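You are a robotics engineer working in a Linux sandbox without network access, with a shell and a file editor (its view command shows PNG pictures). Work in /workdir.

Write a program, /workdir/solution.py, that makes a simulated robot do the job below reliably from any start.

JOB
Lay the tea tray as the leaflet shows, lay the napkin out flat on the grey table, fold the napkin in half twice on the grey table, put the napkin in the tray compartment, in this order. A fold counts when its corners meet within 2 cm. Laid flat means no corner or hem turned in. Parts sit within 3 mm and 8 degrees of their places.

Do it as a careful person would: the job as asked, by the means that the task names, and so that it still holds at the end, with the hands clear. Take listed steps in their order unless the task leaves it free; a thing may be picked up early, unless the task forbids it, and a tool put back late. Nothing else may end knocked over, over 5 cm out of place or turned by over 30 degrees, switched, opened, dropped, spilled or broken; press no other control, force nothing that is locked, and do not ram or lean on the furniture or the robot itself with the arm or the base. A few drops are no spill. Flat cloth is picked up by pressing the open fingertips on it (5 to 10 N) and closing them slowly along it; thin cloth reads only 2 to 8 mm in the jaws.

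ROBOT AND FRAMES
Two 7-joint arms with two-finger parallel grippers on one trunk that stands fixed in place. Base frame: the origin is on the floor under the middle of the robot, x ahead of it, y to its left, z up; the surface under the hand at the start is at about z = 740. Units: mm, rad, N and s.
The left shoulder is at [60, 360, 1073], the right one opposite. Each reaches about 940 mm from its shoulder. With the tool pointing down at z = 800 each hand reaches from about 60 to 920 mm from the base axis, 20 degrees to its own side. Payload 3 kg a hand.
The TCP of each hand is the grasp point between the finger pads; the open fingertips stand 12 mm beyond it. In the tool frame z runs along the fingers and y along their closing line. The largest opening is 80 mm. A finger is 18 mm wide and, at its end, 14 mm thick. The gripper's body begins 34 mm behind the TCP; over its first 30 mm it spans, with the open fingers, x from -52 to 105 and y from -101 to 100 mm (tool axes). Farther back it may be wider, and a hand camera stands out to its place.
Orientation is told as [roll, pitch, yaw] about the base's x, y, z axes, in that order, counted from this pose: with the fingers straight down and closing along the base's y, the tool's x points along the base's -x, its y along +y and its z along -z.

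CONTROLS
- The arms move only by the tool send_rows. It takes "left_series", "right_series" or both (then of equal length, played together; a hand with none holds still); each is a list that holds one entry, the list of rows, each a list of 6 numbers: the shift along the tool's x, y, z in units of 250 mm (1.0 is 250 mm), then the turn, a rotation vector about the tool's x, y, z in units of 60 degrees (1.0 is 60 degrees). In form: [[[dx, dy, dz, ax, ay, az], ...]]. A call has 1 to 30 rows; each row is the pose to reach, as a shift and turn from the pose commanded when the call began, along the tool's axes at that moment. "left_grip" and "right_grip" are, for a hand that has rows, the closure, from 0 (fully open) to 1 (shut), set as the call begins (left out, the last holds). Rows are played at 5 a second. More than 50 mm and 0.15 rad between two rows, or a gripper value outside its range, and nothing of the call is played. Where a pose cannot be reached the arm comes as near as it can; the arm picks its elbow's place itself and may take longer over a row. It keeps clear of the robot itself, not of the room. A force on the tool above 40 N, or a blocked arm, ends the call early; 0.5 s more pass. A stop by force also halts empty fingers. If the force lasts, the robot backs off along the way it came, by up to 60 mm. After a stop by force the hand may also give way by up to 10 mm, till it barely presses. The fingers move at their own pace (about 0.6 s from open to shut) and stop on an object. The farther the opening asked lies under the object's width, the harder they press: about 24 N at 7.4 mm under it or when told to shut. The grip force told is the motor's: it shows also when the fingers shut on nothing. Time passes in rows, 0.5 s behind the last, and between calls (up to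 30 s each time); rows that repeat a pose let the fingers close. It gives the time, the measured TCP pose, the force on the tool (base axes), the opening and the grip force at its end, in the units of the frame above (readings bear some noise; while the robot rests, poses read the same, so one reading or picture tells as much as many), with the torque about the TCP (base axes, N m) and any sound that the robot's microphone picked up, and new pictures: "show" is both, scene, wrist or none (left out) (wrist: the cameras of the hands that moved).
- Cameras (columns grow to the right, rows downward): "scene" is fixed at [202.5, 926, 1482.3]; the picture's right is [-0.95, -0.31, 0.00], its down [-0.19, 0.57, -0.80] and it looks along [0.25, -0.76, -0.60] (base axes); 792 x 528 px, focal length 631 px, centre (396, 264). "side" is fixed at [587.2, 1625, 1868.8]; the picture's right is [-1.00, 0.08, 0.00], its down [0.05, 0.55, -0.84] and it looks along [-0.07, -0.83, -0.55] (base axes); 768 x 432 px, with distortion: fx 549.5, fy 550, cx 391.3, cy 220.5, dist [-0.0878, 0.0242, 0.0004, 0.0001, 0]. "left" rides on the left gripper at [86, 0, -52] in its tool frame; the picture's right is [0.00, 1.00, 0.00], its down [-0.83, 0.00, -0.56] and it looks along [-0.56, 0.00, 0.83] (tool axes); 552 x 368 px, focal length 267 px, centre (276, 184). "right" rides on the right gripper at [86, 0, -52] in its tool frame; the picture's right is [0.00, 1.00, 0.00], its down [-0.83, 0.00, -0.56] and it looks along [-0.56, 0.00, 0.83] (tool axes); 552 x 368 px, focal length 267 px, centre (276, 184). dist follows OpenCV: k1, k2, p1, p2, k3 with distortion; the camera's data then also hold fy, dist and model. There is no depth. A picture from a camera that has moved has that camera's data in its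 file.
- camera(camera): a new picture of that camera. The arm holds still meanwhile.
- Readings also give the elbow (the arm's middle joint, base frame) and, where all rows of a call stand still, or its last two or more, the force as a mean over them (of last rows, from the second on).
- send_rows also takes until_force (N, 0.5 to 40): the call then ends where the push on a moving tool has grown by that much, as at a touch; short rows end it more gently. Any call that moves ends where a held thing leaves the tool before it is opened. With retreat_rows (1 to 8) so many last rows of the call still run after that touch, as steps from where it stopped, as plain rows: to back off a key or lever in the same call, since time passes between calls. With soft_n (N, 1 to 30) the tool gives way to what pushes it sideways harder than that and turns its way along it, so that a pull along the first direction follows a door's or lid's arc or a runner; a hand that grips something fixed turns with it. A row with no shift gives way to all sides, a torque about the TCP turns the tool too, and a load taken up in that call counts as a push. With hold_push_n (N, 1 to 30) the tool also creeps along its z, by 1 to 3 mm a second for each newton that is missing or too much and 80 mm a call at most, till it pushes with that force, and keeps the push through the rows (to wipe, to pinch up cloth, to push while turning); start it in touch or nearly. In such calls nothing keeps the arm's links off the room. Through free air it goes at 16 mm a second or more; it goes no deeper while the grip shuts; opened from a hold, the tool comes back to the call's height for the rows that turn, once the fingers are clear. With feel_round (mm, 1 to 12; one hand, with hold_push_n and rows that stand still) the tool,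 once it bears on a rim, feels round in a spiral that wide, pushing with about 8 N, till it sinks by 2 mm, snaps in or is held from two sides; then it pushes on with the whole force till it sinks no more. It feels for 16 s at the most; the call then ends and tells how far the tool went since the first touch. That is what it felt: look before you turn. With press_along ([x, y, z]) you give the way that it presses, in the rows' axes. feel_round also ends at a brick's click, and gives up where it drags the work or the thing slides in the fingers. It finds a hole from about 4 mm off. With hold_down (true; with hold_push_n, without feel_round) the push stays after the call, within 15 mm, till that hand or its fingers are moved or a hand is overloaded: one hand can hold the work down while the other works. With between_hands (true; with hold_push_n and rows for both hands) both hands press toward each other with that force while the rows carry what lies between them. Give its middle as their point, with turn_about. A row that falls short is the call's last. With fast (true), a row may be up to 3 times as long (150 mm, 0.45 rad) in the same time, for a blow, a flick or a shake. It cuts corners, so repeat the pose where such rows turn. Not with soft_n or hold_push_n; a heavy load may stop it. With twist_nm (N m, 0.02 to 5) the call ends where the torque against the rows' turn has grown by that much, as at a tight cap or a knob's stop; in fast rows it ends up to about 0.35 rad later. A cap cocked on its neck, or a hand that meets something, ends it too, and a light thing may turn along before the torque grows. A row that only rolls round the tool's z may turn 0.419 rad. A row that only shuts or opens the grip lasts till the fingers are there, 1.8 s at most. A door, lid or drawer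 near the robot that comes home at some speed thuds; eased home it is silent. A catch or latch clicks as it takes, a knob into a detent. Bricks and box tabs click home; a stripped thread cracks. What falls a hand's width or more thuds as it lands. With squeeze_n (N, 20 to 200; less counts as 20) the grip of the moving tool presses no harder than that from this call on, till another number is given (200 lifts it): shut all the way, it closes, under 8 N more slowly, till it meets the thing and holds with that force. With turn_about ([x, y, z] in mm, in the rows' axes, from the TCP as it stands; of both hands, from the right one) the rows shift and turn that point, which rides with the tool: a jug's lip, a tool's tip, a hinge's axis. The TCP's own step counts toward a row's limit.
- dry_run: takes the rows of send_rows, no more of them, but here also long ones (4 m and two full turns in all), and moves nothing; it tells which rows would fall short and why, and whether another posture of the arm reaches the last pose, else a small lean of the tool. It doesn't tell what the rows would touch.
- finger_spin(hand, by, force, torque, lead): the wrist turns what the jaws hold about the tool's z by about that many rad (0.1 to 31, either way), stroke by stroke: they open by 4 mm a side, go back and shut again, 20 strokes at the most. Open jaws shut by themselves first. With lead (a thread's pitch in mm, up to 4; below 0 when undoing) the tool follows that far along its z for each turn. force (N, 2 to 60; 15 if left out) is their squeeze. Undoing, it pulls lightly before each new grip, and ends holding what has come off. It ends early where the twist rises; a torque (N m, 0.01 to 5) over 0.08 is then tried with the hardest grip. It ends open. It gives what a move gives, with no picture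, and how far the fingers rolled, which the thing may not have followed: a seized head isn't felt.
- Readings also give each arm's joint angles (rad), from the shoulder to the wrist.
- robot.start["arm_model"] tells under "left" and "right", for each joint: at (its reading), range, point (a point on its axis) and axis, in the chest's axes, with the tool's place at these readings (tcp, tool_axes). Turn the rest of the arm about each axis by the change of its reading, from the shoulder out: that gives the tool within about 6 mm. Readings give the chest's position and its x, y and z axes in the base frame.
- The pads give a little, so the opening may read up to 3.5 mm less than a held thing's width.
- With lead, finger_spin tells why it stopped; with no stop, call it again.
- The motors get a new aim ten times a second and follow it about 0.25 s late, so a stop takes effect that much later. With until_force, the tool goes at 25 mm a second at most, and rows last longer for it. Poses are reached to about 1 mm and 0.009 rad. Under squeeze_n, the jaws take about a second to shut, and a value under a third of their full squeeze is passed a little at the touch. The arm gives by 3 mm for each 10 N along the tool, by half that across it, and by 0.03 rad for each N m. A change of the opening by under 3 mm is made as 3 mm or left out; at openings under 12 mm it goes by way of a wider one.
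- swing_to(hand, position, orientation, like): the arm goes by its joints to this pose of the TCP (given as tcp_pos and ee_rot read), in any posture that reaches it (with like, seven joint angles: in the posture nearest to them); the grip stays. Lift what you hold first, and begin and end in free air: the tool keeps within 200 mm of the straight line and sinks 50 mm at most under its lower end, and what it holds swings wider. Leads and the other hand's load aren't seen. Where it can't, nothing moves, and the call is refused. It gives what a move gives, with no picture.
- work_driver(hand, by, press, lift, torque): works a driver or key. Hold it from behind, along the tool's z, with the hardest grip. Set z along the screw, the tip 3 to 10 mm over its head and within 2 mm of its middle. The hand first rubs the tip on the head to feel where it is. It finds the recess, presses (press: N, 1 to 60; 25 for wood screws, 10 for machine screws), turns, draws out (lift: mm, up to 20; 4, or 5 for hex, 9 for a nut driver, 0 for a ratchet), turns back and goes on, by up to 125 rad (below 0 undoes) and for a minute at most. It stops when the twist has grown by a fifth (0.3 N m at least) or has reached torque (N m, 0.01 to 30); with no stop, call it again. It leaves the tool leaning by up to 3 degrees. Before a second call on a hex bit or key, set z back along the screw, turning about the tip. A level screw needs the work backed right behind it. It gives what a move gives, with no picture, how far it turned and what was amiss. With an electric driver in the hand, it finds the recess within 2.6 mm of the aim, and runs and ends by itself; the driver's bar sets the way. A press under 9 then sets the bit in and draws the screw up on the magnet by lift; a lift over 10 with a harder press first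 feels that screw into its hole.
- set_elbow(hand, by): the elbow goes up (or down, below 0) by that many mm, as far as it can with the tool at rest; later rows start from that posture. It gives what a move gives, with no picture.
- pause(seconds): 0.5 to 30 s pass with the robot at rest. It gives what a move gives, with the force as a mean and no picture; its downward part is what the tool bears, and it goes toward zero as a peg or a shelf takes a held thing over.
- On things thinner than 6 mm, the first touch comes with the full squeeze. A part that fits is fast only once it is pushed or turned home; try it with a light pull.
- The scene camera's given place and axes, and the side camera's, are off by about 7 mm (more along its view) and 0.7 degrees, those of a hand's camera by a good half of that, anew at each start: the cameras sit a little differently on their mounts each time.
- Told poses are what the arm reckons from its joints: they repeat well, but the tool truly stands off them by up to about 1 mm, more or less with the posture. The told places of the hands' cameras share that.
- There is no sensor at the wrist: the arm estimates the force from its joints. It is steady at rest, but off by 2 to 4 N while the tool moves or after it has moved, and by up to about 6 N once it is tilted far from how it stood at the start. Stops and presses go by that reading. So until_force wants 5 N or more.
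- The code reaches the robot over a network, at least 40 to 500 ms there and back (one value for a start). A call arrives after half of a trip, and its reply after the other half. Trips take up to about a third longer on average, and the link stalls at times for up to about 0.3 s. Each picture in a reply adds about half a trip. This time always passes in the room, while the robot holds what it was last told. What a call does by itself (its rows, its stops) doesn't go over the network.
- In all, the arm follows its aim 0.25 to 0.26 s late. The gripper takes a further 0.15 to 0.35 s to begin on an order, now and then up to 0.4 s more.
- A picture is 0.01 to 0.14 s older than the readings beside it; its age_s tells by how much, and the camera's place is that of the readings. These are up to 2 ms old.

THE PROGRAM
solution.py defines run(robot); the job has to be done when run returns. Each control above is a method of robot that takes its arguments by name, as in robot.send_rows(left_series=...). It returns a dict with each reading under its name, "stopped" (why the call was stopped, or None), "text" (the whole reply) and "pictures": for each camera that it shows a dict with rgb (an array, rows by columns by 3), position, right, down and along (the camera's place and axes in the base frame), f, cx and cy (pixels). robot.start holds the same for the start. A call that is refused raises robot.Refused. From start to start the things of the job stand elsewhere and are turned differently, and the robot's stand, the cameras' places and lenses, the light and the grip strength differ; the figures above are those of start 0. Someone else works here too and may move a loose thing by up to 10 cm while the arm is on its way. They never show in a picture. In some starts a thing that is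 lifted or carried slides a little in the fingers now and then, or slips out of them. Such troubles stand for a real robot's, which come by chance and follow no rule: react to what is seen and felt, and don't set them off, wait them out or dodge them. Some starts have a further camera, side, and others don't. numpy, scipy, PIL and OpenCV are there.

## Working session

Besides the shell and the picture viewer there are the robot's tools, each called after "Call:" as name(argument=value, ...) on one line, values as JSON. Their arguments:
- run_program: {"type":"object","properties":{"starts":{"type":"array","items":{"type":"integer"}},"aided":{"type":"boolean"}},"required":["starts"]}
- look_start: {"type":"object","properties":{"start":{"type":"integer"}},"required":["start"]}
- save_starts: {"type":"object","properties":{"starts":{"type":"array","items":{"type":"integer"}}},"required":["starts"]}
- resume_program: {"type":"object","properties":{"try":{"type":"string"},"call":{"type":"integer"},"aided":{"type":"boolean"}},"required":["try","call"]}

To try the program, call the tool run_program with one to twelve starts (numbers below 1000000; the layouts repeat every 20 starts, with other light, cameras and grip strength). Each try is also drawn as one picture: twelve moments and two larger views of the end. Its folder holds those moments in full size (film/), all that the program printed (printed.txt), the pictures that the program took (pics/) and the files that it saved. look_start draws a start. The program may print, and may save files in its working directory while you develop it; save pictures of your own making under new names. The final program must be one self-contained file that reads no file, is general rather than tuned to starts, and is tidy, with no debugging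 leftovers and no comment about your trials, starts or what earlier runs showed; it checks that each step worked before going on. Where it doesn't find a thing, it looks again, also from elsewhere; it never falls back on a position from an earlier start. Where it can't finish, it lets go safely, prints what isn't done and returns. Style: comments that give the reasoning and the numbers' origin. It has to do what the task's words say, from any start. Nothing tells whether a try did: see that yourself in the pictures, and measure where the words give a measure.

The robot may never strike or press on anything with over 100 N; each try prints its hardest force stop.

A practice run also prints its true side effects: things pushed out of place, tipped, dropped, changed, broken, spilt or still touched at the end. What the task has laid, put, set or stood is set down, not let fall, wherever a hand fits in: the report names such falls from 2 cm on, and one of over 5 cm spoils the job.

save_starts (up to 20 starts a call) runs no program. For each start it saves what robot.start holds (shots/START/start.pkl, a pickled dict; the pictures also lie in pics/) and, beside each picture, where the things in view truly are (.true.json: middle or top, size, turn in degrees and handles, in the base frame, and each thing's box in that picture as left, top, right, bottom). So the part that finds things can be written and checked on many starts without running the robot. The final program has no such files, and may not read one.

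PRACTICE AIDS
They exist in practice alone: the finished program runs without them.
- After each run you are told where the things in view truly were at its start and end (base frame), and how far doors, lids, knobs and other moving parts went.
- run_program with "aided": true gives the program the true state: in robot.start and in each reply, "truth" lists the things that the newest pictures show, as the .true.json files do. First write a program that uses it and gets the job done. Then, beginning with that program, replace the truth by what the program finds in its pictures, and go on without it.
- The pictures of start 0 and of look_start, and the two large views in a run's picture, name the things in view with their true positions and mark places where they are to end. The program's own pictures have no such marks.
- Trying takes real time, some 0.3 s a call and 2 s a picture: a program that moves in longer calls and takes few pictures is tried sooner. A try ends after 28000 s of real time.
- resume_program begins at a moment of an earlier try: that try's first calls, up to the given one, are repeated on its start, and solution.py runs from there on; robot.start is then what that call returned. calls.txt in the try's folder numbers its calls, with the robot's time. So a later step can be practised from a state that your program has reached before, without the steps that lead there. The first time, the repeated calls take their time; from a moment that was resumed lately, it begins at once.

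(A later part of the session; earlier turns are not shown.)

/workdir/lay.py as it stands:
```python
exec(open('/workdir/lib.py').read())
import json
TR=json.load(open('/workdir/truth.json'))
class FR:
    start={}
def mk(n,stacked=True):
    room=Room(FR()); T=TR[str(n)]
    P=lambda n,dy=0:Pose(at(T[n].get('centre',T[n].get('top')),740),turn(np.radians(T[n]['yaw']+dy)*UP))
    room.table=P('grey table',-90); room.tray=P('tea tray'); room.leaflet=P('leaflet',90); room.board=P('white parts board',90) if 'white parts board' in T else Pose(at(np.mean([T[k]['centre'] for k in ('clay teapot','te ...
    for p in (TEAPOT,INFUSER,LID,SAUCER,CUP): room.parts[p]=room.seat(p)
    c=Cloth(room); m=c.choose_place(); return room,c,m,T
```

```bash
cd /workdir; cat src/cloth_eye.py; cat /tmp/e8.py; cat /tmp/e6.py /tmp/e4.py; cat rr.sh rel.sh ed.py
```

```text
# ---------------------------------------------------------------- seeing the napkin

NAPKIN, PITCH = 315.0, 52.5  # length of its sides, and the distance between its pale stripes
Flaw = namedtuple("Flaw", "hem width spot outward")
DIAGONALS = vec([1, 1], [-1, 1], [-1, -1], [1, -1])  # far left, near left, near right, far right
Corner = namedtuple("Corner", "tip inward sure")


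def line_through(points):
    """A point and the direction of the best line through these points, and how far they stray from it."""
    middle = points.mean(0)
    _, spread, axes = np.linalg.svd(points - middle, full_matrices=False)
    return middle, axes[0] * np.sign(axes[0] @ (points[-1] - points[0])), spread[1] / np.sqrt(len(points))


class Sheet:
    """The napkin as it lies, from views on either side of it."""

    def __init__(self, views, middle, ground=TABLE):
        self.level = ground + 1
        self.chart = chart = Chart(middle, vec(330, 380), 1.0)
        yellow = [chart.lay(view, view.colour("yellow"), self.level) for view in views]
        # What stands up shows at a different place in each view, so only what all of them show is under the cloth.
        mask = grown(grown(mean_seen(np.where(np.isnan(yellow), np.nan, np.greater(yellow, 0.5))) > 0.9, 7), -7)
        contours = cv2.findContours(mask.astype(np.uint8), cv2.RETR_EXTERNAL, cv2.CHAIN_APPROX_NONE)[0]
        if max(map(cv2.contourArea, contours), default=0) < 0.05 * NAPKIN ** 2:  # a heap covers a quarter
            raise Failed("the napkin is not to be seen")
        contour = max(contours, key=cv2.contourArea)
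        self.mask = cv2.drawContours(np.zeros(mask.shape, np.uint8), [contour], 0, 1, -1) > 0
        ring = ndimage.gaussian_filter1d(contour[:, 0, ::-1] * chart.cell + chart.origin, 1.5, axis=0, mode="wrap")
        walked = np.cumsum(norm(ring - np.roll(ring, 1, 0)))
        self.outline = np.column_stack([np.interp(np.arange(1, walked[-1]), walked, column) for column in ring.T])  # anticlockwise, 1 mm apart
        self.spread = self.mask.sum() * (chart.cell / NAPKIN) ** 2
        self.middle = chart.points[self.mask].mean(0)
        self.views = views = [view for view in views if view.shows(at(self.middle, self.level))] or views
        self.plain = [np.nanpercentile(chart.lay(view, view.saturation, self.level)[self.mask], 60) for view in views]
        self.depth = ndimage.distance_transform_edt(self.mask)
        self.handles = self.find_handles()
        self.tips = vec(*(corner.tip for corner in self.handles))
        self.skew = norm(self.tips[0] - self.tips[2]) - norm(self.tips[1] - self.tips[3])

    def paleness(self, points, outward):
        """0 on plain yellow, 0.5 on a stripe and 1 on the table, in the two views taken farthest `outward`."""
        points = at(points, self.level)
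        order = sorted(zip(self.views, self.plain), key=lambda pair: (
            pair[0].shows(points).mean() > 0.9, pair[0].camera.p[:2] @ outward), reverse=True)
        return np.array([np.clip(1 - sample(view.saturation, view.project(points)) / plain, 0, 1) for view, plain in order[:2]])

    def corner_at(self, index):
        """The corner that the outline makes here, and how sure it is that this is one of the napkin's own.

        Those are square and plain, and along their hems the first stripe comes after a whole pitch.
        """
        tip = self.outline[index]
        ahead, back = (line_through(self.outline.take(index + way * np.arange(3, 18), 0, mode="wrap"))[1] for way in (1, -1))
        angle = (bearing(back) - bearing(ahead)) % (2 * np.pi)
        inward, striped, plain = heading(bearing(ahead) + angle / 2), [], []
        for way in (1, -1):
            start, along, stray = line_through(self.outline.take(index + way * np.arange(8, 48), 0, mode="wrap"))
            within, start = way * across(along), start + along * ((tip - start) @ along)
            hem = self.paleness(start + np.arange(9, 60)[:, None, None] * along + vec(9, 11, 13)[:, None] * within, -within).mean(-1).min(0)
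            striped.append(np.clip((hem[36:].max() - hem[:29].max()) / 0.3, -1, 1) * np.clip(2.5 - stray, 0, 1))
            cell = self.paleness(start + box(range(9, 30, 2), range(9, 20, 2)) @ vec(along, within), -along - within)
            plain.append(np.clip(1.5 - cell.max(1).min() / 0.25, 0, 1))
        sure = np.max(np.multiply(striped, plain) * np.minimum(1 + np.flip(striped), 1)) * np.clip((2.35 - angle) / 0.45, 0, 1)
        return Corner(tip, inward, max(sure, 0.6 * np.clip((1.45 - angle) / 0.3, 0, 1)))

    def corners(self):
        """Where the outline turns most sharply, anticlockwise."""
        ahead, back = (bearing(np.roll(self.outline, -14 * way, 0) - self.outline) for way in (1, -1))
        angles = (back - ahead) % (2 * np.pi)
        sharpest = angles == ndimage.minimum_filter1d(angles, 25, mode="wrap")
        return [self.corner_at(index) for index in np.flatnonzero(sharpest & (angles < 2.95))]

    def find_handles(self):
        """Four corners to spread it by, in the order of DIAGONALS: those that span most, by preference its own."""
        corners = self.corners()
        tips, _, sure = map(np.array, zip(*corners))
        fours = np.array(list(itertools.combinations(range(len(corners)), 4)))
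        a, b, c, d = tips[fours.T]
        four = fours[np.argmax(np.sum(across(c - a) * (d - b), 1) * np.prod(1 + 0.6 * sure[fours], 1))]
        four = max((np.roll(four, k) for k in range(4)), key=lambda order: np.sum(tips[order] * DIAGONALS))
        return [corners[k] for k in four]

    def foothold(self, point, depth=12):
        """The nearest spot that is at least `depth` within the outline."""
        spots = self.chart.points[self.depth > depth]
        return spots[norm(spots - point).argmin()]

    def mirror_line(self, side, spare):
        """Points along the fold that halves the side after corner `side`, leaving that corner's half `spare` longer."""
        a, b, c, d = np.roll(self.tips, -side, 0)
        breadth, length = a + d - b - c, c + d - a - b
        line = unit(norm(length) * length - norm(breadth) * across(breadth))
        return self.tips.mean(0) - spare * across(line) + np.arange(-200, 200)[:, None] * line

    def flaws(self):
        """Places on the outline where cloth is missing: between the hem and its first stripe, or from the width."""
        depths = np.arange(-40, 400)
        for a, b, c, d in (np.roll(self.tips, -side, 0) for side in range(4)):
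            steps = np.arange(4, max(norm(b - a) - 3, 5), 3)
            shares = steps[:, None] / norm(b - a)
            ways = unit((1 - shares) * (d - a) + shares * (c - b))
            strip = (a + shares * (b - a))[:, None] + depths[:, None] * ways[:, None]
            cloth = self.chart.read(self.mask, strip) > 0.5
            pale = ndimage.uniform_filter(self.paleness(strip[:, :180], -ways.mean(0)).mean(0), (7, 3), mode="nearest")
            edges = np.minimum(cloth.argmax(1), 110)
            hems = PITCH - 15 - vec(*(profile[edge + 15:edge + 64].argmax() for profile, edge in zip(pale, edges)))
            hems -= np.clip(np.percentile(hems, 30), -3, 3)  # the pattern is 2.5 mm off the napkin's middle
            widths = (NAPKIN - len(depths) + edges + cloth[:, ::-1].argmax(1)) * (np.minimum(steps, steps[::-1]) > 30)
            yield from (Flaw(hem, width, points[edge], -way)
                        for hem, width, points, edge, way in zip(hems, widths, strip, edges, ways) if hem > 7 or width > 9)
def run(robot):
    global DOUBLE_OPENING,LANDING,SWEEP,INSET
    room,c=setup(robot,True); DOUBLE_OPENING=42; G,HA,G2,H,INSET,O=[(20,30,34,4,0,0),(20,45,0,3,24,0),(20,30,34,4,0,0),(20,45,0,3,24,0)][variant()]; P=15; SWEEP=48
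    LANDING=[(a/1.35,h) for a,h in [(-170,170),(-60,105),(50,50),(75,15)]]
    def pinch(paths,opening,push):
        A,B=LEFT,RIGHT
        up=lambda hs:room.move({h:[shifted(room.pose(h),z*UP) for z in (2,4,6,9,12)] for h in hs})
        to=lambda h,H,step=4:room.move({h:[shifted(paths[h][0],H*UP)]*2},step=step)
        c.press(paths,opening,push)
        room.rest(paths,2,opening=G,hold_push_n=push)
        room.rest([A],2,opening=0,hold_push_n=push)
        up(paths)
        if G2: room.rest([B],3,opening=48)
        to(A,HA); dbg(shut(room,paths,oc,L[0]))
        if G2:
            to(B,-1,2)
            for _ in range(3):
                room.rest([B],3,hold_push_n=P)
                if room.force(B)[2]>P-2.5: break
            room.rest([B],2,opening=G2,hold_push_n=P); up([B])
        to(B,H)
        if G2: dbg(shut(room,paths,oc,L[0]))
        room.rest([B],4,opening=0)
    c.pinch=pinch
    sheet=c.look(); oc=SPY.last[:,:2].mean(0); ml=sheet.mirror_line; L=[0]
    def mirror(side,spare):
        l=ml(side,spare)
        if across(l[1]-l[0])[0]>0: l=l[::-1]
        L[0]=n=across(l[1]-l[0]); l=l+n*((oc-l[0])@n+O)
        k=np.flatnonzero(sheet.chart.read(sheet.depth,l)>11)
        return l[k[0]+INSET:]
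    sheet.mirror_line=mirror
    c.attempt(c.fold,sheet,2); dbg(pic(room,LEFT,'end'),pic(room,RIGHT,'end')[:0])
def run(robot):
    room,c=setup(robot,True)
    sheet=c.look()
    for n in (1,2): c.attempt(c.fold,sheet,n); sheet=c.look()
def run(robot):
    room,c=setup(robot,True)
    c.put_away(c.fold_twice())
#!/bin/bash
for a in "$@"; do for d in runs/${a}_start*; do echo -n "== ${d#runs/} "; ./lg.sh ${d#runs/} 'PIC (down|end)|Err|SHUT |FAIL' | sed 's/ open 0.*//; s/PIC //; s/REL1\? //; s/ off \[[^]]*\]//; s/ lat .*//; s/,//g' | tr -d "'" | tr '\n' '|' ; echo; done; python3 hang.py $a | grep hang; done
#!/bin/bash
for d in runs/$1_start*; do r=${d#runs/}; echo "== $r looks $(grep -c ^SEE $d/out.txt)"; ./lg.sh $r '^REL|SHUT|^FOLD|^STOW|Error|Failed|FAILED' 200 | sed 's/ open.*//; s/[(),]//g; s/ off \[[^]]*\]//; s/ lat .*//' | tr -d "'" | tr '\n' ' ' | sed 's/FOLD/\nF/g; s/STOW/\nS/g' | sed '/^$/d'; echo; done
def ed(f,*pairs):
    p='/workdir/src/'+f+'.py'; s=open(p).read()
    for a,b in zip(pairs[::2],pairs[1::2]):
        if isinstance(a,tuple):
            i=s.index(a[0]); j=s.index(a[1],i) if a[1] else len(s); s=s[:i]+b+s[j:]
        else:
            assert s.count(a)==1,(s.count(a),a); s=s.replace(a,b)
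    open(p,'w').write(s)
```

```bash
cd /workdir; cat src/room.py
```

```text
# ---------------------------------------------------------------- the room


def eye_pose(target, distance, yaw=0.0, tilt=0.0):
    """The tool's pose at which its camera looks at `target`, `tilt` ahead of straight down."""
    R = attitude(yaw, (CAMERA_PITCH - tilt) * heading(yaw))
    return Pose(target - distance * (R @ CAMERA.R)[:, 2] - R @ CAMERA.p, R)


# Between them these two views cover the table's front half. A hand with nothing to do waits here.
LOOKOUT = {LEFT: eye_pose(vec(510, 420, TABLE), 440), RIGHT: eye_pose(vec(510, -290, TABLE), 440)}
HANDS_APART = 230.0  # two half widths of a hand, and some air


def hand_boxes(opening):
    """Fingers, palm, camera and wrist as boxes: least and greatest x, half width in y, and z of the front face."""
    finger = opening / 2
    return vec([-9, 9, finger + 14.5, TIP], [-11, 11, finger + 21, -6], [-11, 11, finger + 27, -14], [-20, 20, 101, -34],
               [-32, 32, 102, -42], [-52, 0, 18, -43], [0, 115, 20, -46], [-55, 55, 55, -100])


def clearance(pose, opening, points, radii=0.0, enough=50):
    """The least distance from the hand to these points or balls, up to `enough`; below zero they are in its way."""
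    near = norm(points - drawn_back(pose, 130).p) - radii < 180 + enough
    x, y, z = local(pose, points[near]).T
    x_low, x_high, half, front = hand_boxes(opening).T[..., None]
    back = np.where(front > -100, -115, -280)
    beyond = np.stack([np.maximum(x_low - x, x - x_high), abs(y) - half, np.maximum(z - front, back - z)], -1)
    distances = norm(np.maximum(beyond, 0)) + np.minimum(beyond.max(-1), 0)
    return np.min(distances - np.broadcast_to(radii, near.shape)[near], initial=enough)


def hand_corners(pose, opening):
    return apply(pose, np.vstack([box((low, high), (-half, half), [z]) for low, high, half, z in hand_boxes(opening)]))


def arm_balls(hand, pose):
    """Centres and radii of balls that fill the arm from the hand up to the elbow. The forearm bulges inward."""
    (wrist, slope), top = wrist_of(hand, pose), drawn_back(pose, WRIST_BACK).p
    inward = SIDE[hand] * np.cross(pose.R[:, 2], unit(top - wrist))
    upward = np.sin(slope) * UP - np.cos(slope) * unit(at(wrist - SHOULDER[hand], 0))
    balls = [(drawn_back(pose, back).p, 52) for back in (110, 155, 200, 245)]
    balls += [(wrist + up * upward + aside * inward, radius) for up, aside, radius in
              ((0, 0, 56), (0, 75, 52), (70, 85, 42), (140, 80, 40), (210, 40, 58), (290, 0, 62), (393, 0, 100))]
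    return map(np.array, zip(*balls))


def arm_gap(poses, opening):
    """The least distance between the two arms, with the hands at these poses."""
    balls = {hand: tuple(arm_balls(hand, poses[hand])) for hand in HANDS}
    (left, left_radii), (right, right_radii) = balls.values()
    gaps = [np.min(norm(left[:, None] - right) - left_radii[:, None] - right_radii)]
    shell = np.vstack([box(np.linspace(low, high, 4), np.linspace(-half, half, 7), (z, z - 40))
                       for low, high, half, z in hand_boxes(opening)])
    for hand in HANDS:
        gaps.append(clearance(poses[OTHER[hand]], opening, apply(poses[hand], shell), enough=100))
        gaps.append(clearance(poses[OTHER[hand]], opening, *balls[hand], enough=100))
    return min(gaps)


def above(hand, point, height, yaw):
    """The pose that points at `point` from `height`, as nearly straight down as the arm's reach allows."""
    outward = unit((point - SHOULDER[hand])[:2])
    poses = [drawn_back(Pose(point, attitude(yaw, lean * outward)), height) for lean in np.linspace(-0.6, 0.6, 13)]
    return max(poses, key=lambda pose: min(comfort(hand, pose), 0.4) - 0.2 * norm(lean_of(-pose.R[:, 2])))


class Room(Arms):
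    """Keeps track of where things are, and moves the hands clear of them."""

    def __init__(self, robot):
        super().__init__(robot)
        self.chart = Chart(vec(550, 0), vec(400, 850), 3.0)  # all that the arms reach
        self.mount, self.parts, self.seated = {}, {}, set()
        self.table = self.leaflet = self.board = self.tray = None
        self.napkin = np.zeros((0, 3))
        self.false_leads = []  # places where the part now wanted seemed to be, but from close by was not

    # ------------------------------------------------------------ looking

    def look(self, hand):
        picture = self.robot.camera(camera=hand)["pictures"][hand]
        if hand not in self.mount:
            self.mount[hand] = rough_mount(picture)
        view = View(picture, self.mount[hand]).hide_fingers(self.width(hand))
        if self.leaflet:  # its pictures of the things must not pass for the things
            view.hide(self.leaflet_points())
        return view

    def look_round(self, hand, point, height, turns=(-0.8, 0.8)):
        """Pictures of a place from above it; turning the wrist takes the camera round it."""
        yaws = bearing(point - SHOULDER[hand]) - SIDE[hand] * 0.3 + vec(*turns)
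        now = yaw_and_lean(hand, self.pose(hand))[0]
        views = []
        for yaw in yaws if abs(yaws[0] - now) < abs(yaws[-1] - now) else yaws[::-1]:
            self.go(hand, above(hand, point, height, yaw), opening=80)
            views.append(self.look(hand))
        return views

    def survey(self):
        """Finds the table and what is on it, and the hand cameras' true mounts."""
        views = []
        for poses in ({hand: eye_pose(vec(690, 50 + 230 * SIDE[hand], TABLE), 490, tilt=0.45) for hand in HANDS}, LOOKOUT):
            self.move({hand: [pose, pose] for hand, pose in poses.items()}, opening=80)
            views += [self.look(hand) for hand in HANDS]
        chart, slopes = self.chart, self.chart.slopes(views, TABLE)
        self.table = chart.best_pose(lambda R: chart.outline(slopes, TABLE_HALF, R), range(-4, 5))
        self.find_tray(views)
        slopes *= self.bare_table(views)[..., None]

        def leaflet_foot(R):
            # Of all the lines on the leaflet, only its foot has plain table in front of it.
            rise, foot = chart.rising(slopes, R[:, 0]), vec(-LEAFLET_HALF[0], 0, 0)
            return (chart.around(rise, (grid((0, LEAFLET_HALF[1]), 3) + foot) @ R.T)
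                    - chart.around(rise, (grid((6, LEAFLET_HALF[1]), 3) + foot - vec(16, 0, 0)) @ R.T))
        self.leaflet = chart.best_pose(leaflet_foot, range(-20, 21))
        self.find_board(views)
        for hand, name, model in ((LEFT, "board", board_edges), (RIGHT, "tray", tray_edges)):
            own = views[HANDS.index(hand)::2] + self.look_round(hand, getattr(self, name).p, 270, (-1.3, 0, 1.3))
            self.mount[hand], pose = fine_mount([view.picture for view in own], self.mount[hand], getattr(self, name), model)
            setattr(self, name, pose)
            self.go(hand, LOOKOUT[hand])
            dbg("MOUNT", hand, self.mount[hand] * [1, 1, 1, 57, 57, 57], off(name, pose))
        dbg("ROOM", off("table", self.table), off("leaflet", self.leaflet))

    def on_table(self, points, margin=15):
        return outside(self.table, TABLE_HALF, points) < -margin

    def bare_table(self, views):
        """The chart's cells that are on the table and clear of the tray and the napkin."""
        return (self.on_table(self.chart.points) & (outside(self.tray, TRAY_HALF, self.chart.points) > 20)
                & ~grown(self.chart.share(views, "yellow", TABLE) > 0, 3))

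    def find_tray(self, views):
        chart = self.chart
        wood = chart.share(views, "wood", TABLE + 16) * self.on_table(chart.points, 10)
        rough = chart.best_pose(lambda R: chart.around(wood, grid(TRAY_HALF, chart.cell) @ R.T), range(0, 180, 3))
        poses = [fit(views, nudged(rough, vec(0, 0, 0, 0, 0, way)), tray_edges, LEVEL, (12, 7, 4, 2)) for way in (0, np.pi)]
        # The outline is the same either way round; the rings tell which it is.
        self.tray = max(poses, key=lambda pose: sum(
            scan([view], pose, lambda *seen: tray_edges(*seen)[-4:], grid((9, 9), 1.5), 2.5)[0] for view in views))
        if chart.read(wood, apply(self.tray, grid(TRAY_HALF, 10))).mean() < 0.35:
            raise Failed("the tea tray is not to be seen")

    def find_board(self, views):
        chart = self.chart
        allowed = self.bare_table(views) & (outside(self.leaflet, LEAFLET_HALF + vec(0, 60), chart.points) > 20)
        slopes = chart.slopes(views, TABLE + BOARD_TOP) * allowed[..., None]
        rough = chart.best_pose(lambda R: chart.outline(slopes, BOARD_HALF, R), range(-90, 90, 3))
        self.board = fit(views, rough, board_edges, LEVEL, (6, 3))

    def overview(self):
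        """Looks from both lookouts, and searches anew for whatever is not where it was."""
        for hand in HANDS:
            self.go(hand, LOOKOUT[hand], opening=80)
        views = [self.look(hand) for hand in HANDS]
        riding = {part: compose(inverse(self.tray), self.parts[part]) for part in self.seated}
        self.tray = fit(views, self.tray, tray_edges, LEVEL, (5, 2))
        dbg("TRAY", agreement(views[1:], self.tray, tray_edges)[0], off("tray", self.tray))
        if agreement(views[1:], self.tray, tray_edges)[0] < 0.45:
            self.find_tray(views)
        self.parts.update({part: compose(self.tray, pose) for part, pose in riding.items()})
        self.find_napkin(views)
        self.find_parts(views)

    def find_napkin(self, views):
        """Points that the napkin may fill: those that every view shows yellow. Crumpled, it is about 60 mm high."""
        on_table = self.on_table(self.chart.points, 0)
        self.napkin = np.vstack([
            at(self.chart.points[::3, ::3][grown(on_table & (self.chart.share(views, "yellow", z) > 0.9), -2)[::3, ::3]], z)
            for z in TABLE + vec(5, 25, 45, 60)])

    def worth_a_look(self, points):
        return np.all([self.on_table(points)] + [norm(points - place[:2]) > 35 for place in self.false_leads], 0)

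    def find_parts(self, views):
        """Confirms the parts that are still in their places, then searches what is left of the pictures for the others."""
        lost = []
        for part in (TEAPOT, CUP, LID, SAUCER, INFUSER):  # the most distinct first
            pose = self.parts.get(part)
            near = [view for view in views if pose and view.shows(apply(pose, part.points)).mean() > 0.6]
            if pose and (part in self.seated or not near or max(
                    likeness([view], fit([view], pose, part.edges, LEVEL, (4, 2)), part) for view in near) > 0.45):
                continue
            lost.append(part)
            self.parts.pop(part, None)
        for view, (part, pose) in itertools.product(views, self.parts.items()):
            part.hide(view, pose)
        for part in lost:
            score, pose = find_part(views, part, self.chart, self.worth_a_look(self.chart.points), self.ground)
            dbg("FOUND", part.name, score, off(part, pose))
            if score > 0.45:
                self.parts[part] = pose
                for view in views:
                    part.hide(view, pose)

    # ------------------------------------------------------------ what is where

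    def seat(self, part):
        """The part's place as the leaflet shows it. The teapot's handle (its x) points to the small ring."""
        support, offset = SEATS[part]
        return compose(self.tray if support is None else self.parts[support], Pose(offset, np.eye(3)))

    def sits(self, part, mm, degrees):
        """Whether the part is within these limits of its seat."""
        error = compose(inverse(self.seat(part)), self.parts[part])
        shift, twist = apply(error, part.middle) - part.middle, abs(bearing(error.R[:, 0])) * (part is TEAPOT)
        return max(norm(shift[:2]), abs(shift[2])) < mm and max(tilt_of(error), twist) < np.radians(degrees)

    def ground(self, points):
        return (TABLE + BOARD_TOP * (outside(self.board, BOARD_HALF, points) < 0)
                + TRAY_FLOOR * (outside(self.tray, TRAY_HALF, points) < 0))

    def leaflet_points(self):
        face = grid(LEAFLET_HALF + vec(0, 15), 16)
        return apply(self.leaflet, at(face, np.minimum(1.55 * (face[:, 0] + LEAFLET_HALF[0]), LEAFLET_TOP)))  # it leans back 33 degrees

    def obstacles(self, *but):
        """Points of the wall at the table's right end and of all that stands on the table, but for the things named."""
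        rims = [np.linspace(*ends, 70) for half in (TRAY_HALF, TRAY_HALF - TRAY_WALL) for _, _, ends in sides(half)]
        rims.append(grid((TRAY_HALF[0], TRAY_WALL / 2), 5) + vec(0, DIVIDER_Y, 0))
        wall = box(np.arange(-345, 345, 25), [-TABLE_HALF[1]], np.arange(0, 700, 25))
        return np.vstack([apply(self.tray, at(np.vstack(rims), TRAY_RIM)), apply(self.table, wall), self.leaflet_points(),
                          *([] if "napkin" in but else [self.napkin]),
                          *(apply(pose, part.points) for part, pose in self.parts.items() if part not in but)])

    # ------------------------------------------------------------ moving

    def route(self, hand, goal, load):
        """Waypoints to `goal`: the straight line, or else the least rise and detour that keep clear and within reach.

        load: points of what the hand holds, in the tool frame.
        """
        start, obstacles, routes = self.pose(hand), self.obstacles(), []
        nearest = cKDTree(obstacles)

        def room_at(pose):
            room = min(clearance(pose, 80, obstacles), arm_gap({hand: pose, OTHER[hand]: self.pose(OTHER[hand])}, 80) / 2)
            if load is not None:
                room = min(room, nearest.query(apply(pose, load[::5]), distance_upper_bound=50)[0].min())
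            return min(room / 15, 1 + 3 * comfort(hand, pose), 1)

        enough = min(room_at(start), room_at(goal)) - 0.1
        for rise, outward in itertools.product((None, 0, 40, 80, 130), (0, 70)):
            level = max(start.p[2], goal.p[2]) + (rise or 0)
            ends = [start, goal] if rise is None else [Pose(at(pose.p, level), pose.R) for pose in (start, goal)]
            middle = between(hand, *ends, [0.5])[0]
            points = [ends[0], shifted(middle, outward * unit(at(middle.p - SHOULDER[hand], 0))), ends[1], goal]
            room = min(room_at(pose) for a, b in zip([start] + points, points)
                       for pose in between(hand, a, b, np.linspace(0, 1, rows_needed(hand, a, b, 25) + 1)[1:]))
            if room >= enough:
                return points
            routes.append((room, points))
        dbg("NO CLEAR ROUTE", enough, [r[0] for r in routes])
        return best_of(routes)

    def go(self, hand, goal, load=None, opening=None):
        """Through free air to `goal`."""
        def raised(pose):
            return Pose(at(pose.p, max(pose.p[2], TABLE + 150)), pose.R)  # above the lidded teapot

        # Straight lines wind the arm up little by little, till its elbow is at the wall or a joint at its
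        # limit. So long ways with an empty hand go by the joints, and end in the plain posture.
        far = load is None and (norm((goal.p - self.pose(hand).p)[:2]) > 120 or norm(goal.p - self.pose(hand).p) > 170)
        for by_joints, outward in ((far, 0), (True, 0), (True, 120)):
            if by_joints:
                # Close under its shoulder the arm can jam at the ends of its wrist joints; outward it comes free.
                start = shifted(raised(self.pose(hand)), outward * unit(at(self.pose(hand).p - SHOULDER[hand], 0)))
                if norm(start.p - self.pose(hand).p) > 5:
                    self.move({hand: start}, opening=opening)
                self.swing(hand, raised(goal))
            if rows_needed(hand, self.pose(hand), goal, 3) == 1 and (opening or 0) < self.width(hand) + 3:
                return
            if self.move({hand: self.route(hand, goal, load)}, step=47 if load is None else 35, opening=opening):
                return
            if "left the tool" in (self.reading["stopped"] or ""):
                raise Failed("it slipped out of the fingers")
        raise Failed(f"the {hand} hand does not get to its goal")
```

```bash
cd /workdir; ls runs/080_start24 | head; grep -n '^  #' runs/080_start24/out.txt | sed -n '9,45p' | cut -c1-230; cat hang.py; cat lg.sh
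```

```text
calls.txt
film
film.png
log.pkl
out.txt
pics
printed.txt
solution.py
17:  #9 swing_to {'hand': 'left', 'like': [np.float64(0.3994680331249298), 0.3, 0.0, 2.0, 0.0, 0.8, np.float64(-0.72951023351956)]}  L[477.5,183.9,890.1][0.0,-0.13,-1.13] w79.6 F[-0.2,0.0,-0.2] t288.0   rt17 
18:  #10 send_rows   L[477.1,184.3,839.1][0.0,-0.13,-1.12] w79.6 F[0.4,1.3,0.6] t289.7   rt18 
19:  #11 swing_to {'hand': 'right', 'like': [np.float64(0.7156086549158367), 0.3, 0.0, 2.0, 0.0, 0.8, np.float64(-1.2970057320294663)]}  R[537.7,55.0,889.8][0.0,-0.13,2.01] w79.6 F[-0.1,-0.4,0.4] t293.6   rt20 
20:  #12 send_rows   R[537.6,55.7,840.3][-0.0,-0.13,2.02] w79.6 F[0.3,0.0,0.1] t295.3   rt21 
21:  #13 send_rows {'left_grip': 0.475, 'right_grip': 0.475}  L[476.7,183.9,758.7][-0.0,-0.12,-1.13] w41.8 F[-1.6,1.3,0.5] R[538.2,55.5,758.6][-0.0,-0.13,2.01] w41.8 F[0.4,0.4,1.1] t297.8   rt23 
22:  #14 send_rows   L[477.0,183.6,754.6][0.0,-0.13,-1.13] w41.8 F[-1.1,1.3,3.8] R[538.1,55.4,754.9][-0.0,-0.12,2.01] w41.8 F[1.5,1.6,5.1] t299.4   rt27 
23:  #15 send_rows {'hold_push_n': 15.0}  L[477.3,183.4,754.5][0.0,-0.13,-1.13] w41.8 F[-3.34,2.54,13.06] R[539.0,56.5,754.7][-0.0,-0.12,2.01] w41.8 F[-0.98,-0.57,13.58] t300.9   rt30 
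24:  #16 send_rows {'left_grip': 0.8125, 'right_grip': 0.8125, 'hold_push_n': 15.0}  L[478.4,183.3,754.5][0.0,-0.14,-1.13] w15.3 F[-1.13,1.3,15.02] R[539.6,57.2,754.7][-0.0,-0.12,2.01] w13.3 F[0.84,0.11,14.39] t304.1   rt40 
25:  #17 send_rows   L[477.1,183.7,762.8][0.0,-0.13,-1.13] w15.3 F[0.0,0.2,0.4] R[538.1,55.4,761.8][0.0,-0.13,2.01] w16.3 F[1.1,-0.5,1.2] t306.4   rt45 
26:  #18 send_rows {'left_grip': 0.44999999999999996, 'right_grip': 0.44999999999999996}  L[477.1,183.7,762.8][0.0,-0.13,-1.13] w44.2 F[0.05,0.36,0.49] R[538.1,55.4,761.9][0.0,-0.13,2.01] w44.2 F[1.06,-0.52,1.22] t308.2   rt47 
27:  #19 send_rows   L[477.4,183.3,754.8][-0.0,-0.13,-1.13] w44.2 F[-1.4,-0.2,2.2] R[538.3,56.1,754.9][-0.0,-0.13,2.01] w44.2 F[0.7,0.0,7.3] t310.1   rt50 
28:  #20 send_rows {'hold_push_n': 15}  L[478.0,183.2,754.4][0.0,-0.13,-1.13] w44.2 F[-3.66,0.2,12.99] R[538.4,56.1,754.7][-0.0,-0.13,2.01] w44.2 F[-0.01,-0.56,12.94] t311.5   rt53 
29:  #21 send_rows {'left_grip': 0.625, 'right_grip': 0.625, 'hold_push_n': 15}  L[479.2,182.9,754.5][0.0,-0.13,-1.13] w28.6 F[-1.95,0.97,14.55] R[538.7,57.0,754.8][-0.0,-0.13,2.01] w29.6 F[-0.21,-0.71,14.71] t313.7   rt59 
30:  #22 send_rows   L[477.7,183.0,762.1][-0.0,-0.13,-1.13] w28.2 F[-1.0,0.6,-0.5] R[537.2,56.0,762.6][-0.0,-0.13,2.01] w29.6 F[0.4,-0.7,1.1] t315.6   rt63 
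31:  #23 send_rows   L[477.2,183.8,764.0][-0.0,-0.13,-1.13] w28.2 F[-0.5,0.8,-0.7] R[538.5,55.5,763.9][-0.0,-0.13,2.01] w29.6 F[0.7,-0.4,0.9] t316.6   rt64 
32:  #24 camera {'camera': 'left'}    rt64 
33:  #25 camera {'camera': 'right'}    rt65 
36:  #26 send_rows {'left_grip': 0.825, 'right_grip': 0.825}  L[477.3,183.8,763.9][-0.0,-0.13,-1.13] w14.3 F[-0.39,0.76,-0.71] R[538.4,55.7,763.9][0.0,-0.13,2.01] w13.6 F[1.09,-0.51,1.14] t319.4   rt67 
37:  #27 camera {'camera': 'left'}    rt68 
38:  #28 camera {'camera': 'right'}    rt68 
41:  #29 send_rows {'left_grip': 1.0, 'right_grip': 1.0}  L[477.3,183.8,764.0][-0.0,-0.13,-1.13] w2.7 F[-0.41,0.73,-0.6] R[538.4,55.7,764.2][0.0,-0.13,2.01] w3.1 F[1.08,-0.53,1.9] t322.7   rt72 
42:  #30 camera {'camera': 'left'}    rt74 
43:  #31 camera {'camera': 'right'}    rt76 
46:  #32 send_rows   L[477.1,184.0,774.4][0.0,-0.13,-1.13] w2.7 F[0.4,0.9,-0.7] R[537.5,54.7,774.1][-0.0,-0.13,2.02] w3.1 F[0.8,-0.5,0.3] t324.8   rt79 
47:  #33 send_rows   L[477.2,184.2,924.2][-0.0,-0.12,-1.13] w2.7 F[-0.6,0.5,-0.3] R[538.2,55.5,924.5][0.0,-0.13,2.01] w3.1 F[1.9,-0.7,0.5] t327.3   rt87 
48:  #34 camera {'camera': 'left'}    rt88 
50:  #35 send_rows   L[546.1,210.9,771.4][0.0,-0.13,-1.13] w2.7 F[-2.1,1.5,1.9] R[607.2,84.4,770.6][-0.0,-0.13,2.01] w3.1 F[-0.1,-0.7,6.6] t333.8   rt107 
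52:  #36 camera {'camera': 'left'}    rt108 
54:  #37 send_rows {'left_grip': 0.625, 'right_grip': 0.625}  L[545.8,210.8,770.4][0.0,-0.13,-1.13] w29.6 F[-1.95,1.02,1.29] R[607.2,84.2,770.1][-0.0,-0.13,2.01] w29.9 F[0.69,-0.7,2.38] t336.1   rt113 
55:  #38 camera {'camera': 'left'}    rt114 
57:  #39 send_rows   L[594.2,235.2,755.6][0.0,-0.13,-1.13] w29.9 F[-2.0,-1.0,5.3] R[653.7,106.6,756.0][-0.0,-0.13,2.01] w29.9 F[-1.9,-1.2,5.2] t340.1   rt124 
58:  #40 camera {'camera': 'left'}    rt126 
60:  #41 send_rows   L[593.6,235.8,843.2][0.0,-0.13,-1.12] w29.6 F[-0.7,-0.2,-0.7] R[653.4,106.3,841.9][0.0,-0.13,2.01] w29.9 F[0.2,-1.7,-0.2] t343.0   rt134 
61:  #42 camera {'camera': 'left'}    rt134 
62:  #43 camera {'camera': 'right'}    rt135 
exec(open('/workdir/lay.py').read())
import sys,glob
np.set_printoptions(linewidth=200)
for d in sorted(glob.glob('/workdir/runs/%s_start*'%sys.argv[1])):
    L=pickle.load(open(d+'/log.pkl','rb')); k=0
    for n,r in L:
        tag=n.split(' ',1)[1]
        if tag.startswith(('hang','down')) and max(r['state']['left_width'],r['state']['right_width'])<15:
            t=[t for t in r['truth'] if t['name']=='napkin']
            if not t: continue
            c=np.array(t[0]['own_corners']); a=Arms(FR()); a.reading=r['state']
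            l,rr=(drawn_back(a.pose(h),-TIP).p for h in HANDS); u=unit(l-rr); m=(l+rr)/2; e=c-m; s=e@u; p=e-s[:,None]*u; w=np.cross(UP,u)
            print(d[-2:],tag,'len',norm(p).round().astype(int),'out',(p@w).round().astype(int),'along',s.round().astype(int),'w',a.width(LEFT),a.width(RIGHT))
#!/bin/bash
# lg.sh RUN_startN [grep pattern]
grep -v '^  #\|   spot' /workdir/runs/$1/out.txt | sed 's/array//g; s/np.float64//g; s/  */ /g; s/\(\.[0-9][0-9]\)[0-9]*/\1/g; s/\[ /[/g' | grep -E "${2:-.}" | cut -c1-${3:-190}
```

```bash
cd /workdir; ./rr.sh 078 079 080 081 084 085
```

```text
== 078_start24 SHUT [l r] w [44.2 44.2] draw [14 -9 -10 16]|SHUT [l r] w [23.5 22.4] draw [26 -17 -19 28]|SHUT [l r] w [2.7 5.1] draw [36 -25 -29 38]|down w 2.7 back [18 0 -18 0] side [7 7 -8 -6] max 39 top 785|end w 29.6 back [10 8 -9 -9] side [6 8 -7 -7] max 24 top 767|
24 hang len [147 142 131 127] out [  7 -10 -26   6] along [-67 -69 -83 -81] w 2.7 2.4
== 079_start13 SHUT [r l] w [43.9 43.7] draw [-14 10 12 -14]|SHUT [r l] w [23.6 24.1] draw [-26 18 19 -26]|SHUT [r l] w [4.1 2.5] draw [-35 26 30 -35]|down w 2.5 back [0 4 5 -10] side [2 -4 -1 3] max 17 top 784|end w 29.5 back [4 4 -3 -5] side [2 -5 0 3] max 12 top 756|
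13 hang len [138 138 134 133] out [ 13 -14 -22  18] along [-80 -68 -78 -78] w 2.5 2.7
== 080_start24 SHUT [l r] w [28.2 29.6] draw [17 -17 -18 19]|SHUT [l r] w [14.3 13.6] draw [17 -17 -18 19]|SHUT [l r] w [2.7 3.1] draw [31 -25 -27 31]|down w 2.7 back [3 1 -6 2] side [0 5 -2 -3] max 9 top 776|end w 29.6 back [3 3 -4 -2] side [0 5 -2 -3] max 9 top 751|
24 hang len [147 148 145 143] out [  7  -7 -17   9] along [-77 -74 -79 -83] w 2.7 3.1
== 081_start13 SHUT [r l] w [29.3 28.6] draw [-20 18 18 -21]|SHUT [r l] w [14.2 13.7] draw [-20 18 19 -21]|SHUT [r l] w [2.3 2.5] draw [-20 29 30 -27]|down w 2.5 back [4 5 4 -13] side [-1 -3 1 3] max 19 top 779|end w 29.5 back [9 6 -6 -8] side [-2 -5 4 3] max 18 top 766|
13 hang len [150 147 140 134] out [ 16 -14 -21  15] along [-78 -71 -85 -86] w 2.5 2.3
== 084_start24 SHUT [l r] w [34.3 36.4] draw [14 -14 -15 16]|SHUT [l r] w [1.7 2.7] draw [22 -17 -25 31]|down w 1.7 back [11 3 -13 -1] side [0 7 -1 -6] max 24 top 778|end w 29.9 back [5 9 -6 -8] side [9 0 -11 2] max 23 top 756|
24 hang len [153 154 139 136] out [ 14  -8 -10  10] along [-74 -69 -82 -79] w 1.7 2.7
== 085_start13 SHUT [r l] w [35.8 34.4] draw [-16 18 18 -17]|SHUT [r l] w [3.1 2.5] draw [-26 31 32 -25]|down w 2.5 back [1 3 4 -8] side [1 -2 1 0] max 14 top 776|end w 29.5 back [3 4 -3 -4] side [1 -3 1 0] max 11 top 755|
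13 hang len [144 144 141 141] out [ 17  -9 -16  17] along [-78 -72 -80 -78] w 2.5 3.1
```

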